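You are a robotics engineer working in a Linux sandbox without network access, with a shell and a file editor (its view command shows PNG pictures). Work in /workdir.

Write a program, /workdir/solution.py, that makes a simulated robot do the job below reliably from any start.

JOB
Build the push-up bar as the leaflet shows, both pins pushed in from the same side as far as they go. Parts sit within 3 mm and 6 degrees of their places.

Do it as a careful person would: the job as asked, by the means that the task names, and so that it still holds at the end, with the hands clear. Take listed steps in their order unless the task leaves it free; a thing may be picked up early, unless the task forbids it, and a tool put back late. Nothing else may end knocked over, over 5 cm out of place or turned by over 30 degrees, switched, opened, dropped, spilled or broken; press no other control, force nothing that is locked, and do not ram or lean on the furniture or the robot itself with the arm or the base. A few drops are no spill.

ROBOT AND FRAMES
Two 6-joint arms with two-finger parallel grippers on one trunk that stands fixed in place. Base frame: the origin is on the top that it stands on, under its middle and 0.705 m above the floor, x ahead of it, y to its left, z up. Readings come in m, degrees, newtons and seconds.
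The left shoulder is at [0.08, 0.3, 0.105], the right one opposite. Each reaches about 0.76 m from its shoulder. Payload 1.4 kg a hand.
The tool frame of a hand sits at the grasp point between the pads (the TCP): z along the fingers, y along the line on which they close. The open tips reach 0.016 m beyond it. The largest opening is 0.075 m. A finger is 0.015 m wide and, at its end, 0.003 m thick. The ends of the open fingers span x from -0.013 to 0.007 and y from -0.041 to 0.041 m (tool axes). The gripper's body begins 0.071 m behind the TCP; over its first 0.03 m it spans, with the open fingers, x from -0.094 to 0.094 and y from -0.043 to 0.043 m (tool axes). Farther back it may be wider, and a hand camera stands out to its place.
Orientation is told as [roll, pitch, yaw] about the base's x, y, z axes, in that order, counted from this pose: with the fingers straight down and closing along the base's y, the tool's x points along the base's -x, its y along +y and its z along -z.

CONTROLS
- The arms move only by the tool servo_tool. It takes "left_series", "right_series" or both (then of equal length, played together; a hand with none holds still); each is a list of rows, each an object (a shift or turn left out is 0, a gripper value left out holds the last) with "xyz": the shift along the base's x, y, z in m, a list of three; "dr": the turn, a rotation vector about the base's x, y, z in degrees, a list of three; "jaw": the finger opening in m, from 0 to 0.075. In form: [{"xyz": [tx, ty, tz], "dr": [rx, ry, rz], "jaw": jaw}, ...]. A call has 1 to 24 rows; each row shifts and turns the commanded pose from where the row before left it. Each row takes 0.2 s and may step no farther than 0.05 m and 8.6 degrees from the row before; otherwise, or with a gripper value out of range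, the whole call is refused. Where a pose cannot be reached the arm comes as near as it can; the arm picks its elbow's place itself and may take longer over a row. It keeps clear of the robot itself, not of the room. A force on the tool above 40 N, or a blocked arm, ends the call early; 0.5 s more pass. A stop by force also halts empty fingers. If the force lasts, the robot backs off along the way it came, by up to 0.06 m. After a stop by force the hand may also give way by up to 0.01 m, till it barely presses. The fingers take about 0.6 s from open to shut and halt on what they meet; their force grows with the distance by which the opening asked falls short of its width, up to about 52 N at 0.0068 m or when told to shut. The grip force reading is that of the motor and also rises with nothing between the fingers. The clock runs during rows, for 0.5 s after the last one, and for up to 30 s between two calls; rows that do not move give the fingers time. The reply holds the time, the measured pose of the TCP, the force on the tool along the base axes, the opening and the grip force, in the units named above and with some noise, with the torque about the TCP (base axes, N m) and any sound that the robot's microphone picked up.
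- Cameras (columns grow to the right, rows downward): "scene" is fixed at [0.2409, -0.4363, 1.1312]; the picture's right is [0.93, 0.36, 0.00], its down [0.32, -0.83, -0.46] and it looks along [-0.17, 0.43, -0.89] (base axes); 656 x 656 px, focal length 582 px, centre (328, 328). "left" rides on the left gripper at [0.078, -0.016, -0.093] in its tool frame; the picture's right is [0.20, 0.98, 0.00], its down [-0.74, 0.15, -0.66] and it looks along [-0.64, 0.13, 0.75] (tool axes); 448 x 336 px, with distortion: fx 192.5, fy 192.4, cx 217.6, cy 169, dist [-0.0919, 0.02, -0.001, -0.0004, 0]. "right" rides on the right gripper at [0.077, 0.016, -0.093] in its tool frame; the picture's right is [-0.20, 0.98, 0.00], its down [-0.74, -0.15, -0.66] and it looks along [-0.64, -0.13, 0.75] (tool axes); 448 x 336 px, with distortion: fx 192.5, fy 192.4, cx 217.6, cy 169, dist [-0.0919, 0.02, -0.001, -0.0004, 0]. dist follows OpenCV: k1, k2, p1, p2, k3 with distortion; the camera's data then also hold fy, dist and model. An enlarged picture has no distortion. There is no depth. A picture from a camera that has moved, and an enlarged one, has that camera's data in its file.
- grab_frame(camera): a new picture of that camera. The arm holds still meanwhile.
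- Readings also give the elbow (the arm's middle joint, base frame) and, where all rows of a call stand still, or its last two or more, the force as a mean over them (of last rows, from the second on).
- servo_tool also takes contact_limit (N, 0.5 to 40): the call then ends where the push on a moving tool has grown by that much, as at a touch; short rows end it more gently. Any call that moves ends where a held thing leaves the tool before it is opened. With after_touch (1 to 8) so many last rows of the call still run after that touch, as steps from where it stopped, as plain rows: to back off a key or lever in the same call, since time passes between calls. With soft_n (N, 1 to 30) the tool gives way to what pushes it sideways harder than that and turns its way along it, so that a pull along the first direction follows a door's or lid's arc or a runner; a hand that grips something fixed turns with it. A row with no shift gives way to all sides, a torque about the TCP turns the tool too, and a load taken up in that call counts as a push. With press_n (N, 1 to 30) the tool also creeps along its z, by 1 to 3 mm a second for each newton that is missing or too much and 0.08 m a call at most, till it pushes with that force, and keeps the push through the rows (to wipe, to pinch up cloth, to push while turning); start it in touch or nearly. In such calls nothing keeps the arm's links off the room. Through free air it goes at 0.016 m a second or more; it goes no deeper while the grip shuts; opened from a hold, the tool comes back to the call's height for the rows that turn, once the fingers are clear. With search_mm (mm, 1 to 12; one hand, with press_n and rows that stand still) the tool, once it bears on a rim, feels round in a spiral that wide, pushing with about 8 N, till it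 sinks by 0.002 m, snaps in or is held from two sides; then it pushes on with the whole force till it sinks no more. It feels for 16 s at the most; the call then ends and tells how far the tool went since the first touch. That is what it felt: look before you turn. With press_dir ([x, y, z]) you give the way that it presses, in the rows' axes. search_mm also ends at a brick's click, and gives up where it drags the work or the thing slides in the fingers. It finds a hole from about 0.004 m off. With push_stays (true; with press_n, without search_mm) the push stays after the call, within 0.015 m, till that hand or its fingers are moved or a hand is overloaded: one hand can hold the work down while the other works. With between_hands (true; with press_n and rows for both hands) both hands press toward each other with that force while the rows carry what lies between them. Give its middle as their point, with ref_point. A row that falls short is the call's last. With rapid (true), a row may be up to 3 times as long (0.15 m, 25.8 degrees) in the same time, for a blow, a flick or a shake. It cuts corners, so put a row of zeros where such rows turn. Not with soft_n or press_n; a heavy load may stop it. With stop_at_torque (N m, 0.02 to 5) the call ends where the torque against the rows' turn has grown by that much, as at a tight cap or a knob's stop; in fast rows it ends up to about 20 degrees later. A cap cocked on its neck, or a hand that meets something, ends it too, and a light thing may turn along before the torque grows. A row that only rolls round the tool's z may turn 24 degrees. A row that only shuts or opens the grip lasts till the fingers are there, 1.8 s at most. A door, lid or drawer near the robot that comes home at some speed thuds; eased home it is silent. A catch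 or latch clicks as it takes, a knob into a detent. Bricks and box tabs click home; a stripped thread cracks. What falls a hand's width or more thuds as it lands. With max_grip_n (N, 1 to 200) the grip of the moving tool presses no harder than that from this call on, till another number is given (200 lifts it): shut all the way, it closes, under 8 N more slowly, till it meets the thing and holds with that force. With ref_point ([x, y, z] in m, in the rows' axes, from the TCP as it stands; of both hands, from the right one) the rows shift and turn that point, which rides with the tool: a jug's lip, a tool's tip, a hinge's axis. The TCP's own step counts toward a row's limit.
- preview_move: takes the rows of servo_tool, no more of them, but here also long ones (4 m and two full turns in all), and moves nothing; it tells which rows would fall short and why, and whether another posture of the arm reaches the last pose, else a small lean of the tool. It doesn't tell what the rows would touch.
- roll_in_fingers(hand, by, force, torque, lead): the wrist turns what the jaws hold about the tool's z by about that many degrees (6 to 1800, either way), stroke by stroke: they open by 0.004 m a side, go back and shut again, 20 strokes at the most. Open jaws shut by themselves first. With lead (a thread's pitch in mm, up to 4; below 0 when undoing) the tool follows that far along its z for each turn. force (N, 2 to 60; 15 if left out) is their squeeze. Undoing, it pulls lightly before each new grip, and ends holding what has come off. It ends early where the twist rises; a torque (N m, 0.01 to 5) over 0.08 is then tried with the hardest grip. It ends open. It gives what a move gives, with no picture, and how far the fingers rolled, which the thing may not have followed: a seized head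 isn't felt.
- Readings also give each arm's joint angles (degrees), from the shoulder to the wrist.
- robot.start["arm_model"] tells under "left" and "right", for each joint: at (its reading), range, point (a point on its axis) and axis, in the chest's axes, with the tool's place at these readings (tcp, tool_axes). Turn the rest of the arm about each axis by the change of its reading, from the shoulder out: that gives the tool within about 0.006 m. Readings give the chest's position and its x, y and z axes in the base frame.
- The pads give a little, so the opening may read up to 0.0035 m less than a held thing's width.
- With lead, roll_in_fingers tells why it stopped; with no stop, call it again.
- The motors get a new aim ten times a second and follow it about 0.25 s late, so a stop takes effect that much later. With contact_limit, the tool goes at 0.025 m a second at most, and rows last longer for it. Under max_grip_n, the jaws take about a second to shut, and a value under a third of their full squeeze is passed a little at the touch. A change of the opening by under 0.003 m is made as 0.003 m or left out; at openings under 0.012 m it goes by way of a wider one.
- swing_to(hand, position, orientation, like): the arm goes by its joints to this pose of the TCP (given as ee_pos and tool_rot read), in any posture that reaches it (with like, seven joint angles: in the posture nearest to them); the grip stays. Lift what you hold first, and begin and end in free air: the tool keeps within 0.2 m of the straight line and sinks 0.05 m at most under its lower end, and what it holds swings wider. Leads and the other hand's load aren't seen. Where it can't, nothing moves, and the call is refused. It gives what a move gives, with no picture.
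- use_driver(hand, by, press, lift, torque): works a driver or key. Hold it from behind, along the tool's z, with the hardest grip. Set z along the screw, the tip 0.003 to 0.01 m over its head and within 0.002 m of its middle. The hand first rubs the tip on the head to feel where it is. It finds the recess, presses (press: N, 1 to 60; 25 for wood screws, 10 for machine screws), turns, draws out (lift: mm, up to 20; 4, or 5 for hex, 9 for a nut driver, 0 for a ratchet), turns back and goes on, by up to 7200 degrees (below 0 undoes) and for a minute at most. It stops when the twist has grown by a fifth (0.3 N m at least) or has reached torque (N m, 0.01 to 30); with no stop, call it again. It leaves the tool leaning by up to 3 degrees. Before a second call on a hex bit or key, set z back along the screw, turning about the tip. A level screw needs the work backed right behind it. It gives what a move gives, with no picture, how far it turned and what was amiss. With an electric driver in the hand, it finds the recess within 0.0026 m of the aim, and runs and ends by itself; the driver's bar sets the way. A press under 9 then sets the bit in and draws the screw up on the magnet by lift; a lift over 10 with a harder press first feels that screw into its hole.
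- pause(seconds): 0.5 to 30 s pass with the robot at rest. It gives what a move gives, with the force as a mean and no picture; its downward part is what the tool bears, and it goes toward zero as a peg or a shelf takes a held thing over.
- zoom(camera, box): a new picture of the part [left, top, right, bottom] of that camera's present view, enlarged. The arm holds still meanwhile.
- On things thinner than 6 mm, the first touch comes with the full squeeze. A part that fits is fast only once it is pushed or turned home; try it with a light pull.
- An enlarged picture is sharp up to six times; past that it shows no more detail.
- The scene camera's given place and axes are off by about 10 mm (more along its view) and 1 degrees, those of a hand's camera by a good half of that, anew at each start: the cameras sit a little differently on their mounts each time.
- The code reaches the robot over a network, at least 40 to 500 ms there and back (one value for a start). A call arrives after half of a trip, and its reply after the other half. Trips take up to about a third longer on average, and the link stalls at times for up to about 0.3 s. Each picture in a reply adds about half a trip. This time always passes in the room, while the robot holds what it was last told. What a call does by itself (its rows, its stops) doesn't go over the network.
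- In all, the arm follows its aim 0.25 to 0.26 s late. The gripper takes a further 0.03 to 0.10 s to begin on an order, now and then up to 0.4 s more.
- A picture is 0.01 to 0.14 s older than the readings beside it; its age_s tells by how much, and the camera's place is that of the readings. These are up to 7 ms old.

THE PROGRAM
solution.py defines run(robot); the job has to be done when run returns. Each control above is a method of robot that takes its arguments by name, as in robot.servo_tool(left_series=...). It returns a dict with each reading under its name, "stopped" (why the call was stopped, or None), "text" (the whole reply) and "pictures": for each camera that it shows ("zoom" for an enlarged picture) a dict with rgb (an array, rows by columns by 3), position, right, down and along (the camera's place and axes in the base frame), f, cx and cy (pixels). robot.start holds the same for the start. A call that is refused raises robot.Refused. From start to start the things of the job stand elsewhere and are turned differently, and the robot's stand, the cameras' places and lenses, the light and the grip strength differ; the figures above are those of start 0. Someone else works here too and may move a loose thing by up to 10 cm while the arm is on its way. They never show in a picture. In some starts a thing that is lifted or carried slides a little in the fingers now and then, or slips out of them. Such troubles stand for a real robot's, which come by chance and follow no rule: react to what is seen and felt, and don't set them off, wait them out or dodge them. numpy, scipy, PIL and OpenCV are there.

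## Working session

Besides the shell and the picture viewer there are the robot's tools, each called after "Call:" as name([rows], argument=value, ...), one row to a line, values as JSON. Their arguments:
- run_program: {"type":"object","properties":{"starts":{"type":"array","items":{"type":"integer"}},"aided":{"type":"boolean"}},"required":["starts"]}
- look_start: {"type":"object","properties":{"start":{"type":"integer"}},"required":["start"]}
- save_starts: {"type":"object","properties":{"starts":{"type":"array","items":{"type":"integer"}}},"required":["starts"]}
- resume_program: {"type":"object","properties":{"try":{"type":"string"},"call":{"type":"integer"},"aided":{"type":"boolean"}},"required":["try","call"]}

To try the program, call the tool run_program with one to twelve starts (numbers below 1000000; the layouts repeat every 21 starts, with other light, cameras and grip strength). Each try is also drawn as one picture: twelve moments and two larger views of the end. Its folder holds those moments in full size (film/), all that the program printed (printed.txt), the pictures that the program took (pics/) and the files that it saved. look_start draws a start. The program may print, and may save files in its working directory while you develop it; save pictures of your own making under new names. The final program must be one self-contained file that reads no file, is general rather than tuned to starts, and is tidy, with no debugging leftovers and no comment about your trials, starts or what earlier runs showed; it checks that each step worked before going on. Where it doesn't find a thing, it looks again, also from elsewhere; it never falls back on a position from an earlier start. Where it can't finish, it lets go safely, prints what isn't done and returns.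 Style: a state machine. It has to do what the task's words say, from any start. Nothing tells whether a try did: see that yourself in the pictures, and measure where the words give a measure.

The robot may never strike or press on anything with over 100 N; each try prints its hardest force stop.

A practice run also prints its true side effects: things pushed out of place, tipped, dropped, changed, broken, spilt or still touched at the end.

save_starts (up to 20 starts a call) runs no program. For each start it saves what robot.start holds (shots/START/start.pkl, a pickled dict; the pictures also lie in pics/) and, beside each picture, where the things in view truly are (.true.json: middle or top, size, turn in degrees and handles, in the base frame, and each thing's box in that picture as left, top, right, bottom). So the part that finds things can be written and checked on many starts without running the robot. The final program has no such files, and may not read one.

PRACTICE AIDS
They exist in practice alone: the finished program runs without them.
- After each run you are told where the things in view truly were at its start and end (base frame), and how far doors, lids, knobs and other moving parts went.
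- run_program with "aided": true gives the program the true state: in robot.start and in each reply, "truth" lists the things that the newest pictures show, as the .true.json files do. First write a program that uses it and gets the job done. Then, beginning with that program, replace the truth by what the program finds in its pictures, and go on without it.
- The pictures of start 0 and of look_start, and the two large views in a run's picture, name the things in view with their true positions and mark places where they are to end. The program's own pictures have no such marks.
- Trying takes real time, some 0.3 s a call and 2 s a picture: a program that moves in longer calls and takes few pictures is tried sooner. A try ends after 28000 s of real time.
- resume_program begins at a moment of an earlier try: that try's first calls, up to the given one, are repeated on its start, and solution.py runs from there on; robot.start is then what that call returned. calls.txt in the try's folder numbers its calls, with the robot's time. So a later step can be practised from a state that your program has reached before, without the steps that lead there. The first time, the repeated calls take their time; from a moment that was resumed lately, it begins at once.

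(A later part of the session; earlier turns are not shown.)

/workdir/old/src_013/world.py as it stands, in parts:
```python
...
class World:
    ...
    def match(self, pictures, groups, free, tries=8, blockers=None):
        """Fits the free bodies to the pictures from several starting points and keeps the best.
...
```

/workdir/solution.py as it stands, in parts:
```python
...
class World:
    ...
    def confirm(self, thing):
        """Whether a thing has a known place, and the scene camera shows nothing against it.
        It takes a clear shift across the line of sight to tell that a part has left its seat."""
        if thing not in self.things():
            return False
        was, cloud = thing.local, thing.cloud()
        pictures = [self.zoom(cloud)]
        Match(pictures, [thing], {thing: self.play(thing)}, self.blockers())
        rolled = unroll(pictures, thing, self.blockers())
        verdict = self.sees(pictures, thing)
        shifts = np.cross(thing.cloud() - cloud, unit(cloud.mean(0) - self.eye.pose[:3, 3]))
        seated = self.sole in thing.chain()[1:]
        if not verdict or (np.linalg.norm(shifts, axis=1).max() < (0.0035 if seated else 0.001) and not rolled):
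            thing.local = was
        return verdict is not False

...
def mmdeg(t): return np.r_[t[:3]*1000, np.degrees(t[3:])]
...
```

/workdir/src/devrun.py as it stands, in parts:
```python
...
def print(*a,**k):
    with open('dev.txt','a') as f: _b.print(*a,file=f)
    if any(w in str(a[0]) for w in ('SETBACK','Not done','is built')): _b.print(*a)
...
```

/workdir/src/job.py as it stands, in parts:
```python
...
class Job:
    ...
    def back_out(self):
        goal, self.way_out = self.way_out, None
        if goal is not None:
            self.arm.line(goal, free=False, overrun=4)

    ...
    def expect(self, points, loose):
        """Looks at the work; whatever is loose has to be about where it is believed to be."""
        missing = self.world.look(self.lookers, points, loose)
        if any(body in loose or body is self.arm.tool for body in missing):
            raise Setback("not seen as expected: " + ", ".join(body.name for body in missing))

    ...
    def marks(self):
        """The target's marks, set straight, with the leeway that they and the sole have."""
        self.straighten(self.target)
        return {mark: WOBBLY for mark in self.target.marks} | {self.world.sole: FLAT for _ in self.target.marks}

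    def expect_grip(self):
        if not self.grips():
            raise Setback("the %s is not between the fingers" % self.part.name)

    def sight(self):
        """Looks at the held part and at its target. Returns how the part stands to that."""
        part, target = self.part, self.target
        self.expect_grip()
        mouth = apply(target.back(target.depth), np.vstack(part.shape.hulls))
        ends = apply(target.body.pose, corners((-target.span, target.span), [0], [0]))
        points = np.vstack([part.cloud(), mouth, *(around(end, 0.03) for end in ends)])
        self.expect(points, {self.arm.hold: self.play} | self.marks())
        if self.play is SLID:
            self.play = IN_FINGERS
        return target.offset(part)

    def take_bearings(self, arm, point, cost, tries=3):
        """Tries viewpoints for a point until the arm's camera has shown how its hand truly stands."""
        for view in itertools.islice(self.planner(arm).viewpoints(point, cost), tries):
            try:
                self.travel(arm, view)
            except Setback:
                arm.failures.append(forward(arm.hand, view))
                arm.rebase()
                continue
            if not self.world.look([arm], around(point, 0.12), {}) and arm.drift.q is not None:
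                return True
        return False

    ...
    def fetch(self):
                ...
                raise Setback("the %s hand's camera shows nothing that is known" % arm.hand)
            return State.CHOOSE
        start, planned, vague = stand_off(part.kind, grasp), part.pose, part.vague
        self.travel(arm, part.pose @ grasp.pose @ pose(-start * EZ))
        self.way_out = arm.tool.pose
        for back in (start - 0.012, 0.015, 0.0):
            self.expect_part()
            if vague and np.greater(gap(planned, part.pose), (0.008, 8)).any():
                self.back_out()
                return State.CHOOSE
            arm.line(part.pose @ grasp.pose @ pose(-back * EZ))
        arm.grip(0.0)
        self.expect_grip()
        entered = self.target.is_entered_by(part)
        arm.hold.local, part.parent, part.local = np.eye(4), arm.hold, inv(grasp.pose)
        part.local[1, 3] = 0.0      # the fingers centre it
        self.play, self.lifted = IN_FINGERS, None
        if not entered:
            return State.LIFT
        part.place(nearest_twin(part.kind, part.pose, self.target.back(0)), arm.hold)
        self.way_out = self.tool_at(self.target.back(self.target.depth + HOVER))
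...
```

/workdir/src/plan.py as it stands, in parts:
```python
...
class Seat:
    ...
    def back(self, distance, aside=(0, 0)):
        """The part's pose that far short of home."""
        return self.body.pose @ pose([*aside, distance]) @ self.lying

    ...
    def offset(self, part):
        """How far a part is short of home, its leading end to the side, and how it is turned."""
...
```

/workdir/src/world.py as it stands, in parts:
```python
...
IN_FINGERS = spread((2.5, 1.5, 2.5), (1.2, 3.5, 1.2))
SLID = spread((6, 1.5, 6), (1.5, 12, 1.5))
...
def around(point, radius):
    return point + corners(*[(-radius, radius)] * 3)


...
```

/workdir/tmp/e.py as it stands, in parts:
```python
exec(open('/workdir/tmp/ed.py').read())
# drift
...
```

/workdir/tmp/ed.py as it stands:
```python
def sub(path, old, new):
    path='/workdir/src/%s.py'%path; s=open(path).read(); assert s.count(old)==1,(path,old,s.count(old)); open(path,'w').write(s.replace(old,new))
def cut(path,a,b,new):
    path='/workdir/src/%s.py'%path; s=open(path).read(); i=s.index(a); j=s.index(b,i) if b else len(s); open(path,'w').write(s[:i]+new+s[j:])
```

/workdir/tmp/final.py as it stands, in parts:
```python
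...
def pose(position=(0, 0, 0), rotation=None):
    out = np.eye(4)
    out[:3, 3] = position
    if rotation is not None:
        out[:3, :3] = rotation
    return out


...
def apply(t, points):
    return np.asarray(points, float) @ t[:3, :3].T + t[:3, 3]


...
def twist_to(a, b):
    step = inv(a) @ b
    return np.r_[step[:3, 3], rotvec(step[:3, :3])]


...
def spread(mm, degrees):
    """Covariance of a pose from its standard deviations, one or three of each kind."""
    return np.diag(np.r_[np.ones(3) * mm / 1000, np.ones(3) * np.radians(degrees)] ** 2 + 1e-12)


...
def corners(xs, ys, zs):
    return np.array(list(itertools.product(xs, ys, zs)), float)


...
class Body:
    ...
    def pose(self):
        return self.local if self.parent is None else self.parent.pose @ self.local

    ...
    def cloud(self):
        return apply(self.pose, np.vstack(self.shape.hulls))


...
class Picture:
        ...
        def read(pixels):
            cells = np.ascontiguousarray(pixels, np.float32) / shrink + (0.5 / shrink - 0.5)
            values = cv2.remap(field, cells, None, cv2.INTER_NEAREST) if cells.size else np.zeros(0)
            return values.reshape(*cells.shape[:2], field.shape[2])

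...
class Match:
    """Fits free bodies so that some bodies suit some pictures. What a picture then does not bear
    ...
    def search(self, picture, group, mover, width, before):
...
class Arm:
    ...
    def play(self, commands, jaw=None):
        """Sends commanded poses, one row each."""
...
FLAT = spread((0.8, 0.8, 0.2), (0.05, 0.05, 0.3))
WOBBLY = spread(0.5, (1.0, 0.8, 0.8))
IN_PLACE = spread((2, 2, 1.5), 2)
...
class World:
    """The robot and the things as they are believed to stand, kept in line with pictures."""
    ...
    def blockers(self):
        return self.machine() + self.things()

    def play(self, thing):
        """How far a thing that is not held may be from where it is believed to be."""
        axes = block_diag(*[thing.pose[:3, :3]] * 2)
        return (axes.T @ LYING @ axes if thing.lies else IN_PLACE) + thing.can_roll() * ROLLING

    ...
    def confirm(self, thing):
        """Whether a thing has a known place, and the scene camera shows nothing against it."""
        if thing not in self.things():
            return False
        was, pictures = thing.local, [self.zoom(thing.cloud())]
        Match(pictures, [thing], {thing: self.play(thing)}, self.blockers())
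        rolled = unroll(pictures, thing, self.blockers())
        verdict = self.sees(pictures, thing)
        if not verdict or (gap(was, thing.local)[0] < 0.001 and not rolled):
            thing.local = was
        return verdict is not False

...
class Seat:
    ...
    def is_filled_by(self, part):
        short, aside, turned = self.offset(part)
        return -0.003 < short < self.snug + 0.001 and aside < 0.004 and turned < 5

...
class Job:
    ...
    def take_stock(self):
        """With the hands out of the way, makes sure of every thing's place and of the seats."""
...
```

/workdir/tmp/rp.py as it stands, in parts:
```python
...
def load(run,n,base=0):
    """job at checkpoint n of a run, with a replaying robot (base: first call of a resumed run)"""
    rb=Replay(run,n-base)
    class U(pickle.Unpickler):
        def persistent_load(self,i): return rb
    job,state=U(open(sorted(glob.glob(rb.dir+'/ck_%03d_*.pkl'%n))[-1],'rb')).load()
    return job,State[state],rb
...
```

Call:
resume_program(try="026_start115", call=439, aided=true)

```text
start 115: the program ran to its end; ended at 1349 s after 126 calls; force stops 0; side effects: pb pin1 is still touched; picture: runs/029_start115/film.png
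truly, at the start (base frame, m): bar sole middle [0.2, 0.026, 0.012], turned 45.0 degrees; grip bar middle [0.514, 0.241, 0.022], turned 48.0 degrees; bar upright middle [0.362, 0.238, 0.063], turned 48.0 degrees; locking pin middle [0.46, 0.345, 0.041], turned 48.0 degrees; bar upright middle [0.409, 0.289, 0.063], turned 48.0 degrees; locking pin middle [0.504, 0.393, 0.041], turned 48.0 degrees; bar tray middle [0.474, 0.278, 0.014], turned 48.0 degrees; coffee pad middle [0.442, 0.583, 0.018], turned 135.0 degrees; coffee pad middle [0.442, 0.583, 0.006], turned 135.0 degrees; coffee mill middle [0.587, 0.573, 0.083], turned 45.0 degrees; coffee mill drawer middle [0.603, 0.557, 0.032], slid to 0.0 (shut 0.0, open 0.075); coffee mill crank middle [0.634, 0.62, 0.198], turned to 0.0 degrees (shut 0.0, open 360.0); coffee dripper middle [0.404, 0.696, 0.159], turned -55.0 degrees; coffee carafe middle [0.406, 0.693, 0.058], turned -55.0 degrees
truly, at the end (base frame, m): bar sole middle [0.199, 0.027, 0.012], turned 45.0 degrees; grip bar middle [0.2, 0.027, 0.102], turned 45.0 degrees; bar upright middle [0.126, -0.048, 0.066], turned -135.0 degrees; locking pin middle [0.13, -0.052, 0.101], turned 45.0 degrees; bar upright middle [0.273, 0.102, 0.066], turned 45.0 degrees; locking pin middle [0.277, 0.098, 0.103], turned 46.0 degrees; bar tray middle [0.474, 0.278, 0.014], turned 48.0 degrees
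truly, parts that move: coffee mill drawer slides from 0 (shut) to 75 (open) mm: 0 at the start, 0 to 0 on the way, 0 at the end; coffee mill crank turns from 0 (shut) to 360 (open) degrees: 0 at the start, 0 to 0 on the way, 0 at the end
  SETBACK #452 Setback the pin has slid in the fingers
  SETBACK #453 Setback the left arm cannot reach there
SETBACK dev time guard
```

```bash
cd /workdir; python tmp/sum.py 029; cut -c1-200 runs/029*/dev.txt | head -90
```

```text
029_start115:
  l pin>spo !!#452 the pin has slid in the fingers !!#453 the left arm cannot reach there S {#467 pin scene -> (311.6 50.0 8.8)(-0.6 -0.8 0.1) 0.81 8s}
  r pin>spo L =-0.3
  l pin>spo L =-0.3
  l pin>sec E 60/4.5 61/3.2 60/1.3 49/0.1 P 35.3 21.7 7.6 0.2 !!dev time guard
CHOOSE #439 t=1019
  plan left pin -> spot z in part (1.0 0.0 -0.0) 5s
FETCH #439 t=1019
   #443 [l s90/156 u82/166 p69/86] dL(0.8 2.2 0.7 -0.7 -0.0 -0.3) dpin(2.8 0.3 2.0 -0.7 -6.9 -1.7) ERRsol(0.8 -0.5 1.6) ERRpin(-1.9 -1.3 -4.6) 1s
   #445 [l s85/144 u45/22 u83/165 p78/86] dL(-1.8 -1.0 0.2 0.0 0.2 0.2) ERRpin(-1.9 -1.6 -4.7) 1s
   #447 [l s76/117 u54/14 u89/134 p71/54] dL(1.2 0.3 0.8 -0.0 0.0 -0.1) dpin(0.8 -1.5 2.1 1.0 0.3 -0.2) ERRsol(1.4 -0.5 1.6) ERRpin(-3.2 -3.7 -4.7) 2s
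LIFT #449 t=1069
   #451 [l s77/118 u44/24 u86/149 p94/35] dhold(-26.1 12.4 57.2 0.2 -5.3 2.0) ERRsol(1.3 -0.2 1.7) ERRpin(-21.8 -29.5 -53.9) 2s
  SETBACK #452 Setback the pin has slid in the fingers
RECOVER #452 t=1076
  SETBACK #453 Setback the left arm cannot reach there
RECOVER #453 t=1078
SURVEY #453 t=1078
   confirm#457 sole True (-0.6 0.7 -0.1 -1.1 0.0 -0.1)
   confirm#458 tray True (0.8 0.3 -0.0 -0.1 0.1 0.1)
   find#467 pin scene (310.0 37.0 25.0) -> (311.6 50.0 8.8)(-0.6 -0.8 0.1) 0.81 8s
   [('sole', '(199.5 26.9 24.1)', 45.4), ('tray', '(473.9 278.4 0.5)', 47.5)] [True, True, True, True, False]  ERRsol(0.6 -0.3 1.6) ERRgri(-1.6 1.1 0.1) ERRpin(-1.0 1.1 1.4)
CHOOSE #467 t=1088
  plan right pin -> spot z in part (-0.9 0.0 -0.3) 15s
FETCH #467 t=873
   #471 [r s73/116 t69/37 u92/102 g73/32 p96/57] dR(1.4 -0.7 1.0 1.2 0.2 0.1) dpin(1.7 -0.3 0.7 0.8 0.1 0.6) ERRsol(1.0 -0.0 1.6) ERRpin(0.2 -0.7 1.9) 1s
   #473 [r s72/110 t70/25 u95/102 g69/33 p92/56] ERRsol(0.9 -0.1 1.6) ERRpin(0.3 -0.9 1.9) 1s
   #475 [r s74/93 u92/76 g77/14 p91/46] ERRsol(0.8 0.1 1.7) ERRpin(-0.1 -0.7 1.8) 1s
LIFT #477 t=1144
   #479 [r s79/61 u84/85 p100/34] dhold(1.6 -0.1 1.0 -0.0 -0.5 -0.1) ERRsol(1.2 0.3 1.7) ERRgri(-1.0 1.7 0.2) ERRpin(-0.5 1.7 1.5) ERRpin(-0.8 -1.3 2.4) 0s
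  lifted (1.6 -0.1 1.0 -0.0 -0.5 -0.1)
CARRY #479 t=1146
   #482 [r s62/119 p99/30] [s s89/302 u85/37 u43/242 g23/284 p82/37] dR(1.6 2.6 3.3 0.3 1.2 0.1) dhold(-0.8 -0.0 1.2 -0.1 -0.8 -0.2) ERRsol(0.9 -0.2 1.8) 2s
      short 22.5 aside 5.2 turned 0.8 (-1.9 -4.8) w16.5
LAY #482 t=1152
   #485 [r s68/126 u65/13 p94/28] [s s88/299 u96/18 u43/242 g17/252 p96/26] ERRsol(0.9 -0.2 1.8) ERRpin(1.4 2.1 0.5) 2s
      short 12.8 aside 8.3 turned 2.3 (6.3 5.3) w16.5
RELEASE #486 t=1164
CHECK #488 t=1167
   #491 [r s72/159 t31/18 p76/56] [s s87/274 u65/82 u43/243 g22/296 p61/31 p92/107] dR(0.6 -0.6 1.3 -0.0 -0.1 -0.1) dpin(0.2 2.4 -1.2 0.4 -0.1 -0.0) ERRsol(0.9 -0.2 1.8) 3s
      seated -0.3
  released  ERRpin(0.5 0.5 0.0)
CHOOSE #491 t=1170
  plan left pin -> spot z in part (1.0 0.0 -0.3) 2s
FETCH #493 t=1088
   #498 [l s100/118 u91/33 g100/20 p49/92] [s s79/301 u82/86 u85/241 g81/296 p99/31 p91/105] dL(-1.5 -0.6 -0.7 0.2 -0.2 0.2) dsole(-0.1 -0.1 0.3 1.2 0.0 -0.1) ERRsol(0.7 -0.2 2.0) ERRpin(0.3 -0.1 1.7)
   #501 [l s100/112 u83/34 g100/13 p54/92] [s s80/301 u77/87 u86/241 g82/296 p96/31 p90/89] ERRsol(0.7 -0.2 2.0) ERRpin(0.4 -0.1 1.7) 3s
   #504 [l s98/108 u98/32 p59/90] [s s79/301 u79/87 u87/240 g84/296 p96/31 p96/84] ERRsol(0.7 -0.2 1.9) ERRpin(0.3 -0.1 1.6) 2s
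LIFT #506 t=1218
   #509 [l s100/123 u87/36 p65/109] [s s83/261 u85/236 g89/245 p90/81] dL(-1.1 1.1 0.6 -0.2 -0.2 0.0) dhold(0.2 -0.7 -1.7 0.2 -1.3 -0.6) ERRsol(0.7 -0.2 1.9) 1s
  lifted (0.2 -0.7 -1.7 0.2 -1.3 -0.6)
CARRY #509 t=1220
   #513 [l t92/210 p87/106] [s t98/558 p75/68] dL(-3.2 0.1 3.1 -0.5 -0.4 0.2) dhold(-0.1 0.6 0.0 -0.0 1.1 0.2) ERRsol(0.7 -0.2 1.9) ERRpin(1.8 -0.8 3.2) 2s
      short 24.8 aside 2.6 turned 0.6 (0.1 2.6) w16.5
LAY #513 t=1235
   #516 [l t92/218 p67/96] [s t98/545 p76/70] dL(-2.3 0.3 -0.4 -0.4 0.2 -0.5) ERRsol(0.7 -0.2 1.9) ERRpin(1.9 -0.8 2.6) 3s
      short 9.3 aside 0.7 turned 0.4 (0.2 0.7) w16.5
RELEASE #517 t=1247
CHECK #519 t=1250
   #522 [l t93/196 p68/107] [s t99/550 p71/93] dL(0.4 1.2 3.5 -0.1 -0.3 0.1) dpin(0.4 4.2 1.0 -2.8 -0.2 0.2) ERRsol(0.7 -0.2 1.9) 3s
      seated -0.3
  released  ERRpin(1.4 0.6 0.0)
CHOOSE #522 t=1253
  plan left pin -> second pin z in part (1.0 0.0 0.1) 1s
FETCH #522 t=1253
   #524 [l t96/286 p68/103] dL(-0.7 -0.4 1.5 -0.2 -0.2 -0.0) ERRsol(0.7 -0.2 1.9) 1s
   #526 [l t94/281 p68/100] ERRsol(0.7 -0.2 1.9) ERRpin(1.8 0.5 0.1) 2s
   #528 [l t94/260 p75/98] dL(0.1 -0.0 -1.2 0.1 0.0 0.0) ERRsol(0.7 -0.2 1.9) ERRpin(1.8 0.3 0.2) 1s
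LIFT #530 t=1274
   #532 [l t97/291 p91/95] dL(0.4 -0.5 1.4 0.1 -0.0 0.0) dhold(0.2 -0.1 3.6 0.1 -3.6 0.4) ERRsol(0.7 -0.2 1.9) ERRpin(0.6 1.7 -2.2) 1s
  lifted (0.2 -0.1 3.6 0.1 -3.6 0.4)
CARRY #532 t=1276
   #537 [r s95/47 t71/90 u86/83 g79/83 p46/26] [s s93/63 t98/269 u79/67 g94/114] dR(-0.0 -1.4 0.9 -1.1 0.1 0.2) ERRsol(0.9 -0.1 1.9) ERRpin(0.8 -1.6 -1.8) 1s
   #539 [l s100/35 t89/65 p87/74] [r s80/42 t77/243 u86/201 g84/88 p95/76] dL(1.4 1.8 -0.2 -0.5 0.6 -0.4) dhold(0.4 -0.1 -0.8 -0.1 3.2 -0.3) ERRsol(0.7 0.2 1.9) 3s
      short 80.9 aside 7.3 turned 3.7 (0.7 7.3) w16.5
ENTER #539 t=1283
   #542 [l s100/49 t89/74 u70/71 p87/75] [r s82/41 t70/188 u86/198 g81/100 p91/68] dL(1.1 0.1 0.7 -0.1 0.2 -0.0) ERRsol(0.7 0.2 1.9) 3s
      short 60.3 aside 4.5 turned 1.1 (-0.5 -4.4) w16.5
   #546 [l s100/50 t94/71 u73/65 p91/74] [r s85/41 t76/203 u84/197 g77/100 p93/68] dL(-0.4 -1.4 0.4 0.0 0.0 0.2) ERRsol(1.0 0.3 1.9) 2s
      short 60.9 aside 3.2 turned 0.4 (-0.5 -3.2) w16.5
   #550 [l s100/50 t92/73 u73/68 p93/75] [r s82/43 t74/206 u86/197 g85/100 p88/68] ERRsol(1.2 0.3 1.9) 2s
      short 60.1 aside 1.3 turned 0.1 (0.1 -1.3) w16.5
   #553 [l s100/38 t94/77 u80/100 g95/92 p99/62] [r s85/40 t73/187 u85/192 g83/101 p89/57] dfork(0.4 0.3 -0.0 2.1 -0.1 -0.3) ERRsol(1.1 0.4 1.8) 2s
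      short 48.8 aside 0.1 turned 0.3 (-0.1 -0.1) w16.5
PUSH #553 t=1323
   #556 [l s83/38 t96/75 u92/127 g77/157 p93/47] [r s86/40 t73/166 u86/194 g83/103 p92/47] ERRsol(1.0 0.6 1.8) 2s
      short 35.3 aside 0.5 turned 0.3 (0.5 0.1) w16.5
   #559 [l t92/75 u85/190 g88/153 p82/36] [r s84/38 t77/183 u85/194 g83/100 p90/35] ERRsol(1.1 0.6 1.8) 3s
      short 21.7 aside 0.6 turned 0.3 (0.6 0.2) w16.5
   #562 [l t94/67 u83/224 g92/173] [r s83/38 t81/235 u88/173 g84/104 p85/22] ERRsol(1.0 0.6 1.8) 3s
      short 7.6 aside 0.6 turned 0.1 (0.5 0.4) w16.5
   #565 [l t94/64 u88/198 g88/172 p90/24] [r s85/38 t81/251 u90/154 g83/107 p95/17] ERRsol(1.1 0.7 1.7) 2s
      short 0.2 aside 1.0 turned 1.2 (0.2 -1.0) w16.5
RELEASE #565 t=1347
SETBACK dev time guard
```

```bash
cd /workdir; python - <<'E'
import glob,re,numpy as np
rows=[]
for f in sorted(glob.glob('runs/02[4569]*/dev.txt')):
    st=''
    for l in open(f):
        if m:=re.match(r'([A-Z_]+) #',l): st=m[1]
        if m:=re.search(r'dhold\((.*?)\)',l):
            v=np.array(m[1].split(),float); rows.append(v)
            if abs(v[1])>2.5 or np.abs(v[:3]).max()>12: print(f[5:17],st,l.strip()[:170])
rows=np.array(rows); print(len(rows),np.percentile(np.abs(rows),[50,90,99],axis=0).round(1))
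E
```

```text
024_start21/ CARRY #39 [l s100/67 u84/195] [s s97/286 u89/219] dL(3.0 -3.0 2.6 -0.1 1.3 -0.4) dhold(10.0 0.2 20.4 -1.0 -9.9 -0.3) 2s
024_start26/ CARRY #38 [l s100/63 u89/182] [s s97/238 u100/47] dL(15.2 -2.5 -5.1 0.7 2.3 -0.6) dhold(8.5 0.2 16.4 -0.5 -7.0 -0.2) 1s
024_start26/ CARRY #82 [l s98/94 t96/119 u91/131 g77/82] dL(5.2 2.3 -2.2 -0.3 0.6 0.3) dhold(10.8 -0.2 17.8 0.6 0.4 -0.4) 1s
025_start1/d CARRY #44 [l s98/49 u89/200] [r s79/180 t77/89 u92/145 u90/31 g61/42] [s s93/262 u86/284] dL(-2.6 -0.9 3.7 -1.2 1.0 0.4) dhold(25.5 1.1 13.0 -0.2 -1.0 2.9) 4s
025_start13/ CARRY #54 [l s67/30 u94/157] dL(4.2 1.5 0.6 -0.6 1.1 -0.2) dhold(24.0 0.4 25.1 -1.6 29.3 1.1) ERRupr(0.7 1.5 2.4) 2s
026_start106 LIFT #76 [l s63/26 t91/286 u91/149 g67/97 p95/46 p92/44] dhold(12.3 -0.2 20.3 0.5 0.5 -0.4) 1s
026_start108 LIFT #37 [l t89/149 u97/179 u91/31 g90/149] dhold(14.4 -0.1 19.3 0.5 -0.3 -0.3) 1s
026_start110 CARRY #76 [l s100/57 t93/91 u87/134 g81/83] [r s88/176 t69/152 u90/113 g68/73 p90/21 p89/19] dL(-0.1 2.5 -2.0 -0.4 -0.3 0.0) dhold(18.8 -0.4 23.3 0.6 1.0 -1.2) 2s
026_start114 LIFT #36 [l t86/140 u91/202 u94/64 g84/166 p81/17 p66/15] [s s100/43 t91/342 u99/103 u96/106 g73/185 p95/54] dhold(13.8 -0.2 29.6 -0.1 -0.0 -0.3) 1s
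026_start118 CARRY #45 [l s93/65 u92/177] [r s71/147 u89/238] [s s100/221 u94/39] dL(3.9 1.8 3.8 -0.6 1.6 0.6) dhold(7.4 0.6 23.9 -1.7 -2.5 0.4) 2s
026_start119 LIFT #38 [l s75/107 t86/201 u88/148 u94/224 g82/35 p96/39] [s s93/57 t90/358 u87/193 u79/251 g89/144 p100/13] dhold(18.1 -0.3 24.0 0.1 0.0 -0.0) 2s
026_start120 LIFT #152 [l s76/76 t90/285 u89/145 g63/96 p95/47 p93/46] [s t91/392 u97/100 g89/132] dL(-0.8 -1.1 1.1 0.1 0.1 0.3) dhold(11.1 0.1 21.7 -0.2 -0.4 -0.1) 1s
026_start120 CARRY #228 [l s88/70 t76/29 g89/93] [r s97/115 t79/101 u90/46 u96/99 g78/158 p90/15] [s s84/186 t100/13 u77/191 u99/73 g71/179] dL(-1.1 0.7 1.2 -0.1 -0.2 0.1) dhold(-0.7 0.0 13
026_start121 LIFT #39 [l t87/156 u91/196 u61/62 g85/158] [s s94/114 t89/338 u97/224 u96/310 g88/139 p98/74] dhold(14.0 -0.4 26.4 1.0 0.2 -0.7) 2s
026_start122 LIFT #37 [l t86/156 u94/205 u77/60 g91/161] dhold(11.2 -0.4 20.3 0.9 0.2 -0.9) 1s
026_start123 LIFT #39 [l t79/146 u94/214 u94/68 g90/163 p96/14 p57/15] [s t89/254 u93/135 u96/54 g91/177] dL(-1.0 0.6 0.8 -0.1 -0.0 -0.2) dhold(12.7 -0.3 21.5 0.4 0.5 -0.5) 1s
026_start124 CARRY #83 [l s100/71 t84/83 u91/160 g82/79] [r s84/182 t80/162 u85/104 g84/79 p82/25 p81/23] [s s93/248 t97/145 u87/140 u93/130 g79/25] dL(-0.1 -1.3 0.6 0.1 0.0 -0.1) dhold(24.
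029_start115 LIFT #451 [l s77/118 u44/24 u86/149 p94/35] dhold(-26.1 12.4 57.2 0.2 -5.3 2.0) ERRsol(1.3 -0.2 1.7) ERRpin(-21.8 -29.5 -53.9) 2s
296 [[ 0.8  0.2  1.   0.2  0.8  0.3]
 [ 2.9  0.5  3.8  1.   3.1  0.8]
 [24.   1.2 25.2  2.7 10.   1.9]]
```

```bash
cd /workdir; cat > tmp/e1.py <<'E'
exec(open('/workdir/tmp/ed.py').read())
cut('job','    def sight(self):','    def take_bearings(',
'''    def expect_held(self, points, play, marks):
        """The fingers centre what they hold, so a look that tells otherwise is not believed."""
        hold, before = self.arm.hold, self.arm.hold.local
        self.expect_grip()
        self.expect(np.vstack([self.part.cloud(), points]), {hold: play} | marks)
        if abs(hold.local[1, 3]) > 0.004:
            hold.local = before

    def sight(self):
        """Looks at the held part and at its target. Returns how the part stands to that."""
        part, target = self.part, self.target
        mouth = apply(target.back(target.depth), np.vstack(part.shape.hulls))
        ends = apply(target.body.pose, corners((-target.span, target.span), [0], [0]))
        self.expect_held(np.vstack([mouth, *(around(end, 0.03) for end in ends)]), self.play, self.marks())
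        if self.play is SLID:
            self.play = IN_FINGERS
        return target.offset(part)

''')
sub('job','''        self.back_out()
        self.expect_grip()
        sag = np.r_[0.012 * arm.hold.pose[2, :3], np.zeros(3)]
        self.expect(np.vstack([lay, part.cloud()]), {arm.hold: IN_FINGERS + np.outer(sag, sag)})
''','''        self.back_out()
        sag = np.r_[0.012 * arm.hold.pose[2, :3], np.zeros(3)]
        self.expect_held(lay, IN_FINGERS + np.outer(sag, sag), {})
''')
E
python tmp/e1.py; cat tmp/lint.sh; bash tmp/lint.sh; grep -n "held_grasp()" src/*.py; diff <(cat old/src_026/job.py) src/job.py | head -150
```

```text
cd /workdir/src; cat head.py kin.py shapes.py kinds.py vis.py find.py arm.py world.py plan.py job.py > ../tmp/final.py; cd ..; awk 'length>120{print FILENAME": "FNR": "length}' tmp/final.py; python -m pyflakes tmp/final.py 2>/dev/null; python -c "import sys; sys.path.insert(0,'tmp'); import final"; wc -l tmp/final.py
2367 tmp/final.py
125,126c125,130
<     def held_grasp(self):
<         return replace(self.grasp, pose=inv(self.part.pose) @ self.arm.tool.pose, cost=0.0)
---
>     def held_grasps(self):
>         """The grasp as it is seen to be and, while that differs little, as it was meant to be."""
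>         grasps = [replace(self.grasp, pose=inv(self.part.pose) @ self.arm.tool.pose, cost=0.0)]
>         if np.less(gap(self.arm.hold.local, np.eye(4)), (0.01, 6)).all():
>             grasps.append(replace(self.grasp, pose=inv(self.part.local), cost=0.5))
>         return grasps
130c134,135
<         twin = self.planner(self.arm).put(target, self.held_grasp())[1]
---
>         twins = (self.planner(self.arm).put(target, grasp)[1] for grasp in self.held_grasps())
>         twin = next((twin for twin in twins if twin is not None), None)
189a195,202
>     def expect_held(self, points, play, marks):
>         """The fingers centre what they hold, so a look that tells otherwise is not believed."""
>         hold, before = self.arm.hold, self.arm.hold.local
>         self.expect_grip()
>         self.expect(np.vstack([self.part.cloud(), points]), {hold: play} | marks)
>         if abs(hold.local[1, 3]) > 0.004:
>             hold.local = before
> 
193d205
<         self.expect_grip()
196,197c208
<         points = np.vstack([part.cloud(), mouth, *(around(end, 0.03) for end in ends)])
<         self.expect(points, {self.arm.hold: self.play} | self.marks())
---
>         self.expect_held(np.vstack([mouth, *(around(end, 0.03) for end in ends)]), self.play, self.marks())
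239c250
<         arm, seat, sole, grasp = self.arm, self.target, self.world.sole.pose, self.held_grasp()
---
>         arm, seat, sole, grasp = self.arm, self.target, self.world.sole.pose, self.held_grasps()[0]
379c390
<                 takes += [Plan(1.0, planner, self.held_grasp(), np.eye(4))]
---
>                 takes += [Plan(1.0, planner, grasp, np.eye(4)) for grasp in self.held_grasps()]
432c443,447
<         plan = self.plan(self.part, seat if self.part.kind is seat.kind else None)
---
>         try:
>             plan = self.plan(self.part, seat if self.part.kind is seat.kind else None)
>         except Setback:
>             self.set_down()
>             raise
462a478
>         part.local[1, 3] = 0.0      # the fingers centre it
476d491
<         self.expect_grip()
478,480c493,495
<         self.expect(np.vstack([lay, part.cloud()]), {arm.hold: IN_FINGERS + np.outer(sag, sag)})
<         rise = (part.cloud() - lay)[:, 2].min()
<         if rise < LIFT - 0.012:
---
>         self.expect_held(lay, IN_FINGERS + np.outer(sag, sag), {})
>         if (arm.tool.pose - arm.hold.pose)[2, 3] > 0.014:
>             rise = (part.cloud() - lay)[:, 2].min()
```

```bash
cd /workdir; cat > tmp/e1.py <<'E'
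exec(open('/workdir/tmp/ed.py').read())
sub('world','''WOBBLY = spread''','''SHOVED = spread((3, 3, 0.2), (0.05, 0.05, 3))
WOBBLY = spread''')
sub('world','''        Match(pictures, [thing], {thing: self.play(thing)}, self.blockers())
        rolled''','''        Match(pictures, [thing], {thing: self.play(thing) if thing in self.parts else SHOVED}, self.blockers())
        rolled''')
sub('world','(0.0035 if seated else 0.001)','(0.0035 if seated else 0.0015)')
E
python tmp/e1.py; cat > tmp/b7.py <<'E'
exec(open('/workdir/tmp/rp.py').read())
class Stop(Exception): pass
_c=World.confirm
def conf(self,t):
    was=t.local; o=_c(self,t); d=mmdeg(twist_to(was,t.local))
    if np.abs(d).max()>0 or not o: print('  ',t.name,o,d.round(1))
    return o
World.confirm=conf
def stop(*a): raise Stop
Job.seek=stop
for run,n in [('026_start118',221),('026_start122',451),('026_start122',499),('026_start119',566),('026_start114',654),('026_start115',425),('026_start120',276),('025_start11',60)]:
    fs=[f for f in sorted(glob.glob('runs/%s/ck_*_SURVEY.pkl'%run)) if int(f.split('ck_')[1][:3])>=n]
    n=int(fs[0].split('ck_')[1][:3]); print(run,n)
    j,st,rb=load('runs/'+run,n)
    try: j.take_stock(); print('   ',[bool(s.part) for s in j.seats])
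    except (Stop,AssertionError,Setback,AttributeError) as e: print('   ',type(e).__name__,[s.part and s.is_filled_by(s.part) for s in j.seats])
E
timeout 300 python tmp/b7.py; bash tmp/lint.sh; mkdir -p old/src_030; cp src/*.py old/src_030/; cp tmp/final.py solution.py
```

```text
026_start118 221
   pin False [0. 0. 0. 0. 0. 0.]
   pin False [0. 0. 0. 0. 0. 0.]
    Stop [True, True, True, None, None]
026_start122 451
   pin False [0. 0. 0. 0. 0. 0.]
   pin False [0. 0. 0. 0. 0. 0.]
    Stop [True, True, True, True, None]
026_start122 499
   pin False [0. 0. 0. 0. 0. 0.]
   pin False [0. 0. 0. 0. 0. 0.]
    Stop [True, True, True, True, None]
026_start119 566
    [True, True, True, True, False]
026_start114 654
   pin False [0. 0. 0. 0. 0. 0.]
   pin False [0. 0. 0. 0. 0. 0.]
    Stop [True, True, True, True, None]
026_start115 425
   pin False [0. 0. 0. 0. 0. 0.]
   pin False [0. 0. 0. 0. 0. 0.]
    Stop [True, True, True, True, None]
026_start120 276
    [True, True, False, False, False]
025_start11 64
    AttributeError [None, None, None, None, None]
2368 tmp/final.py
```

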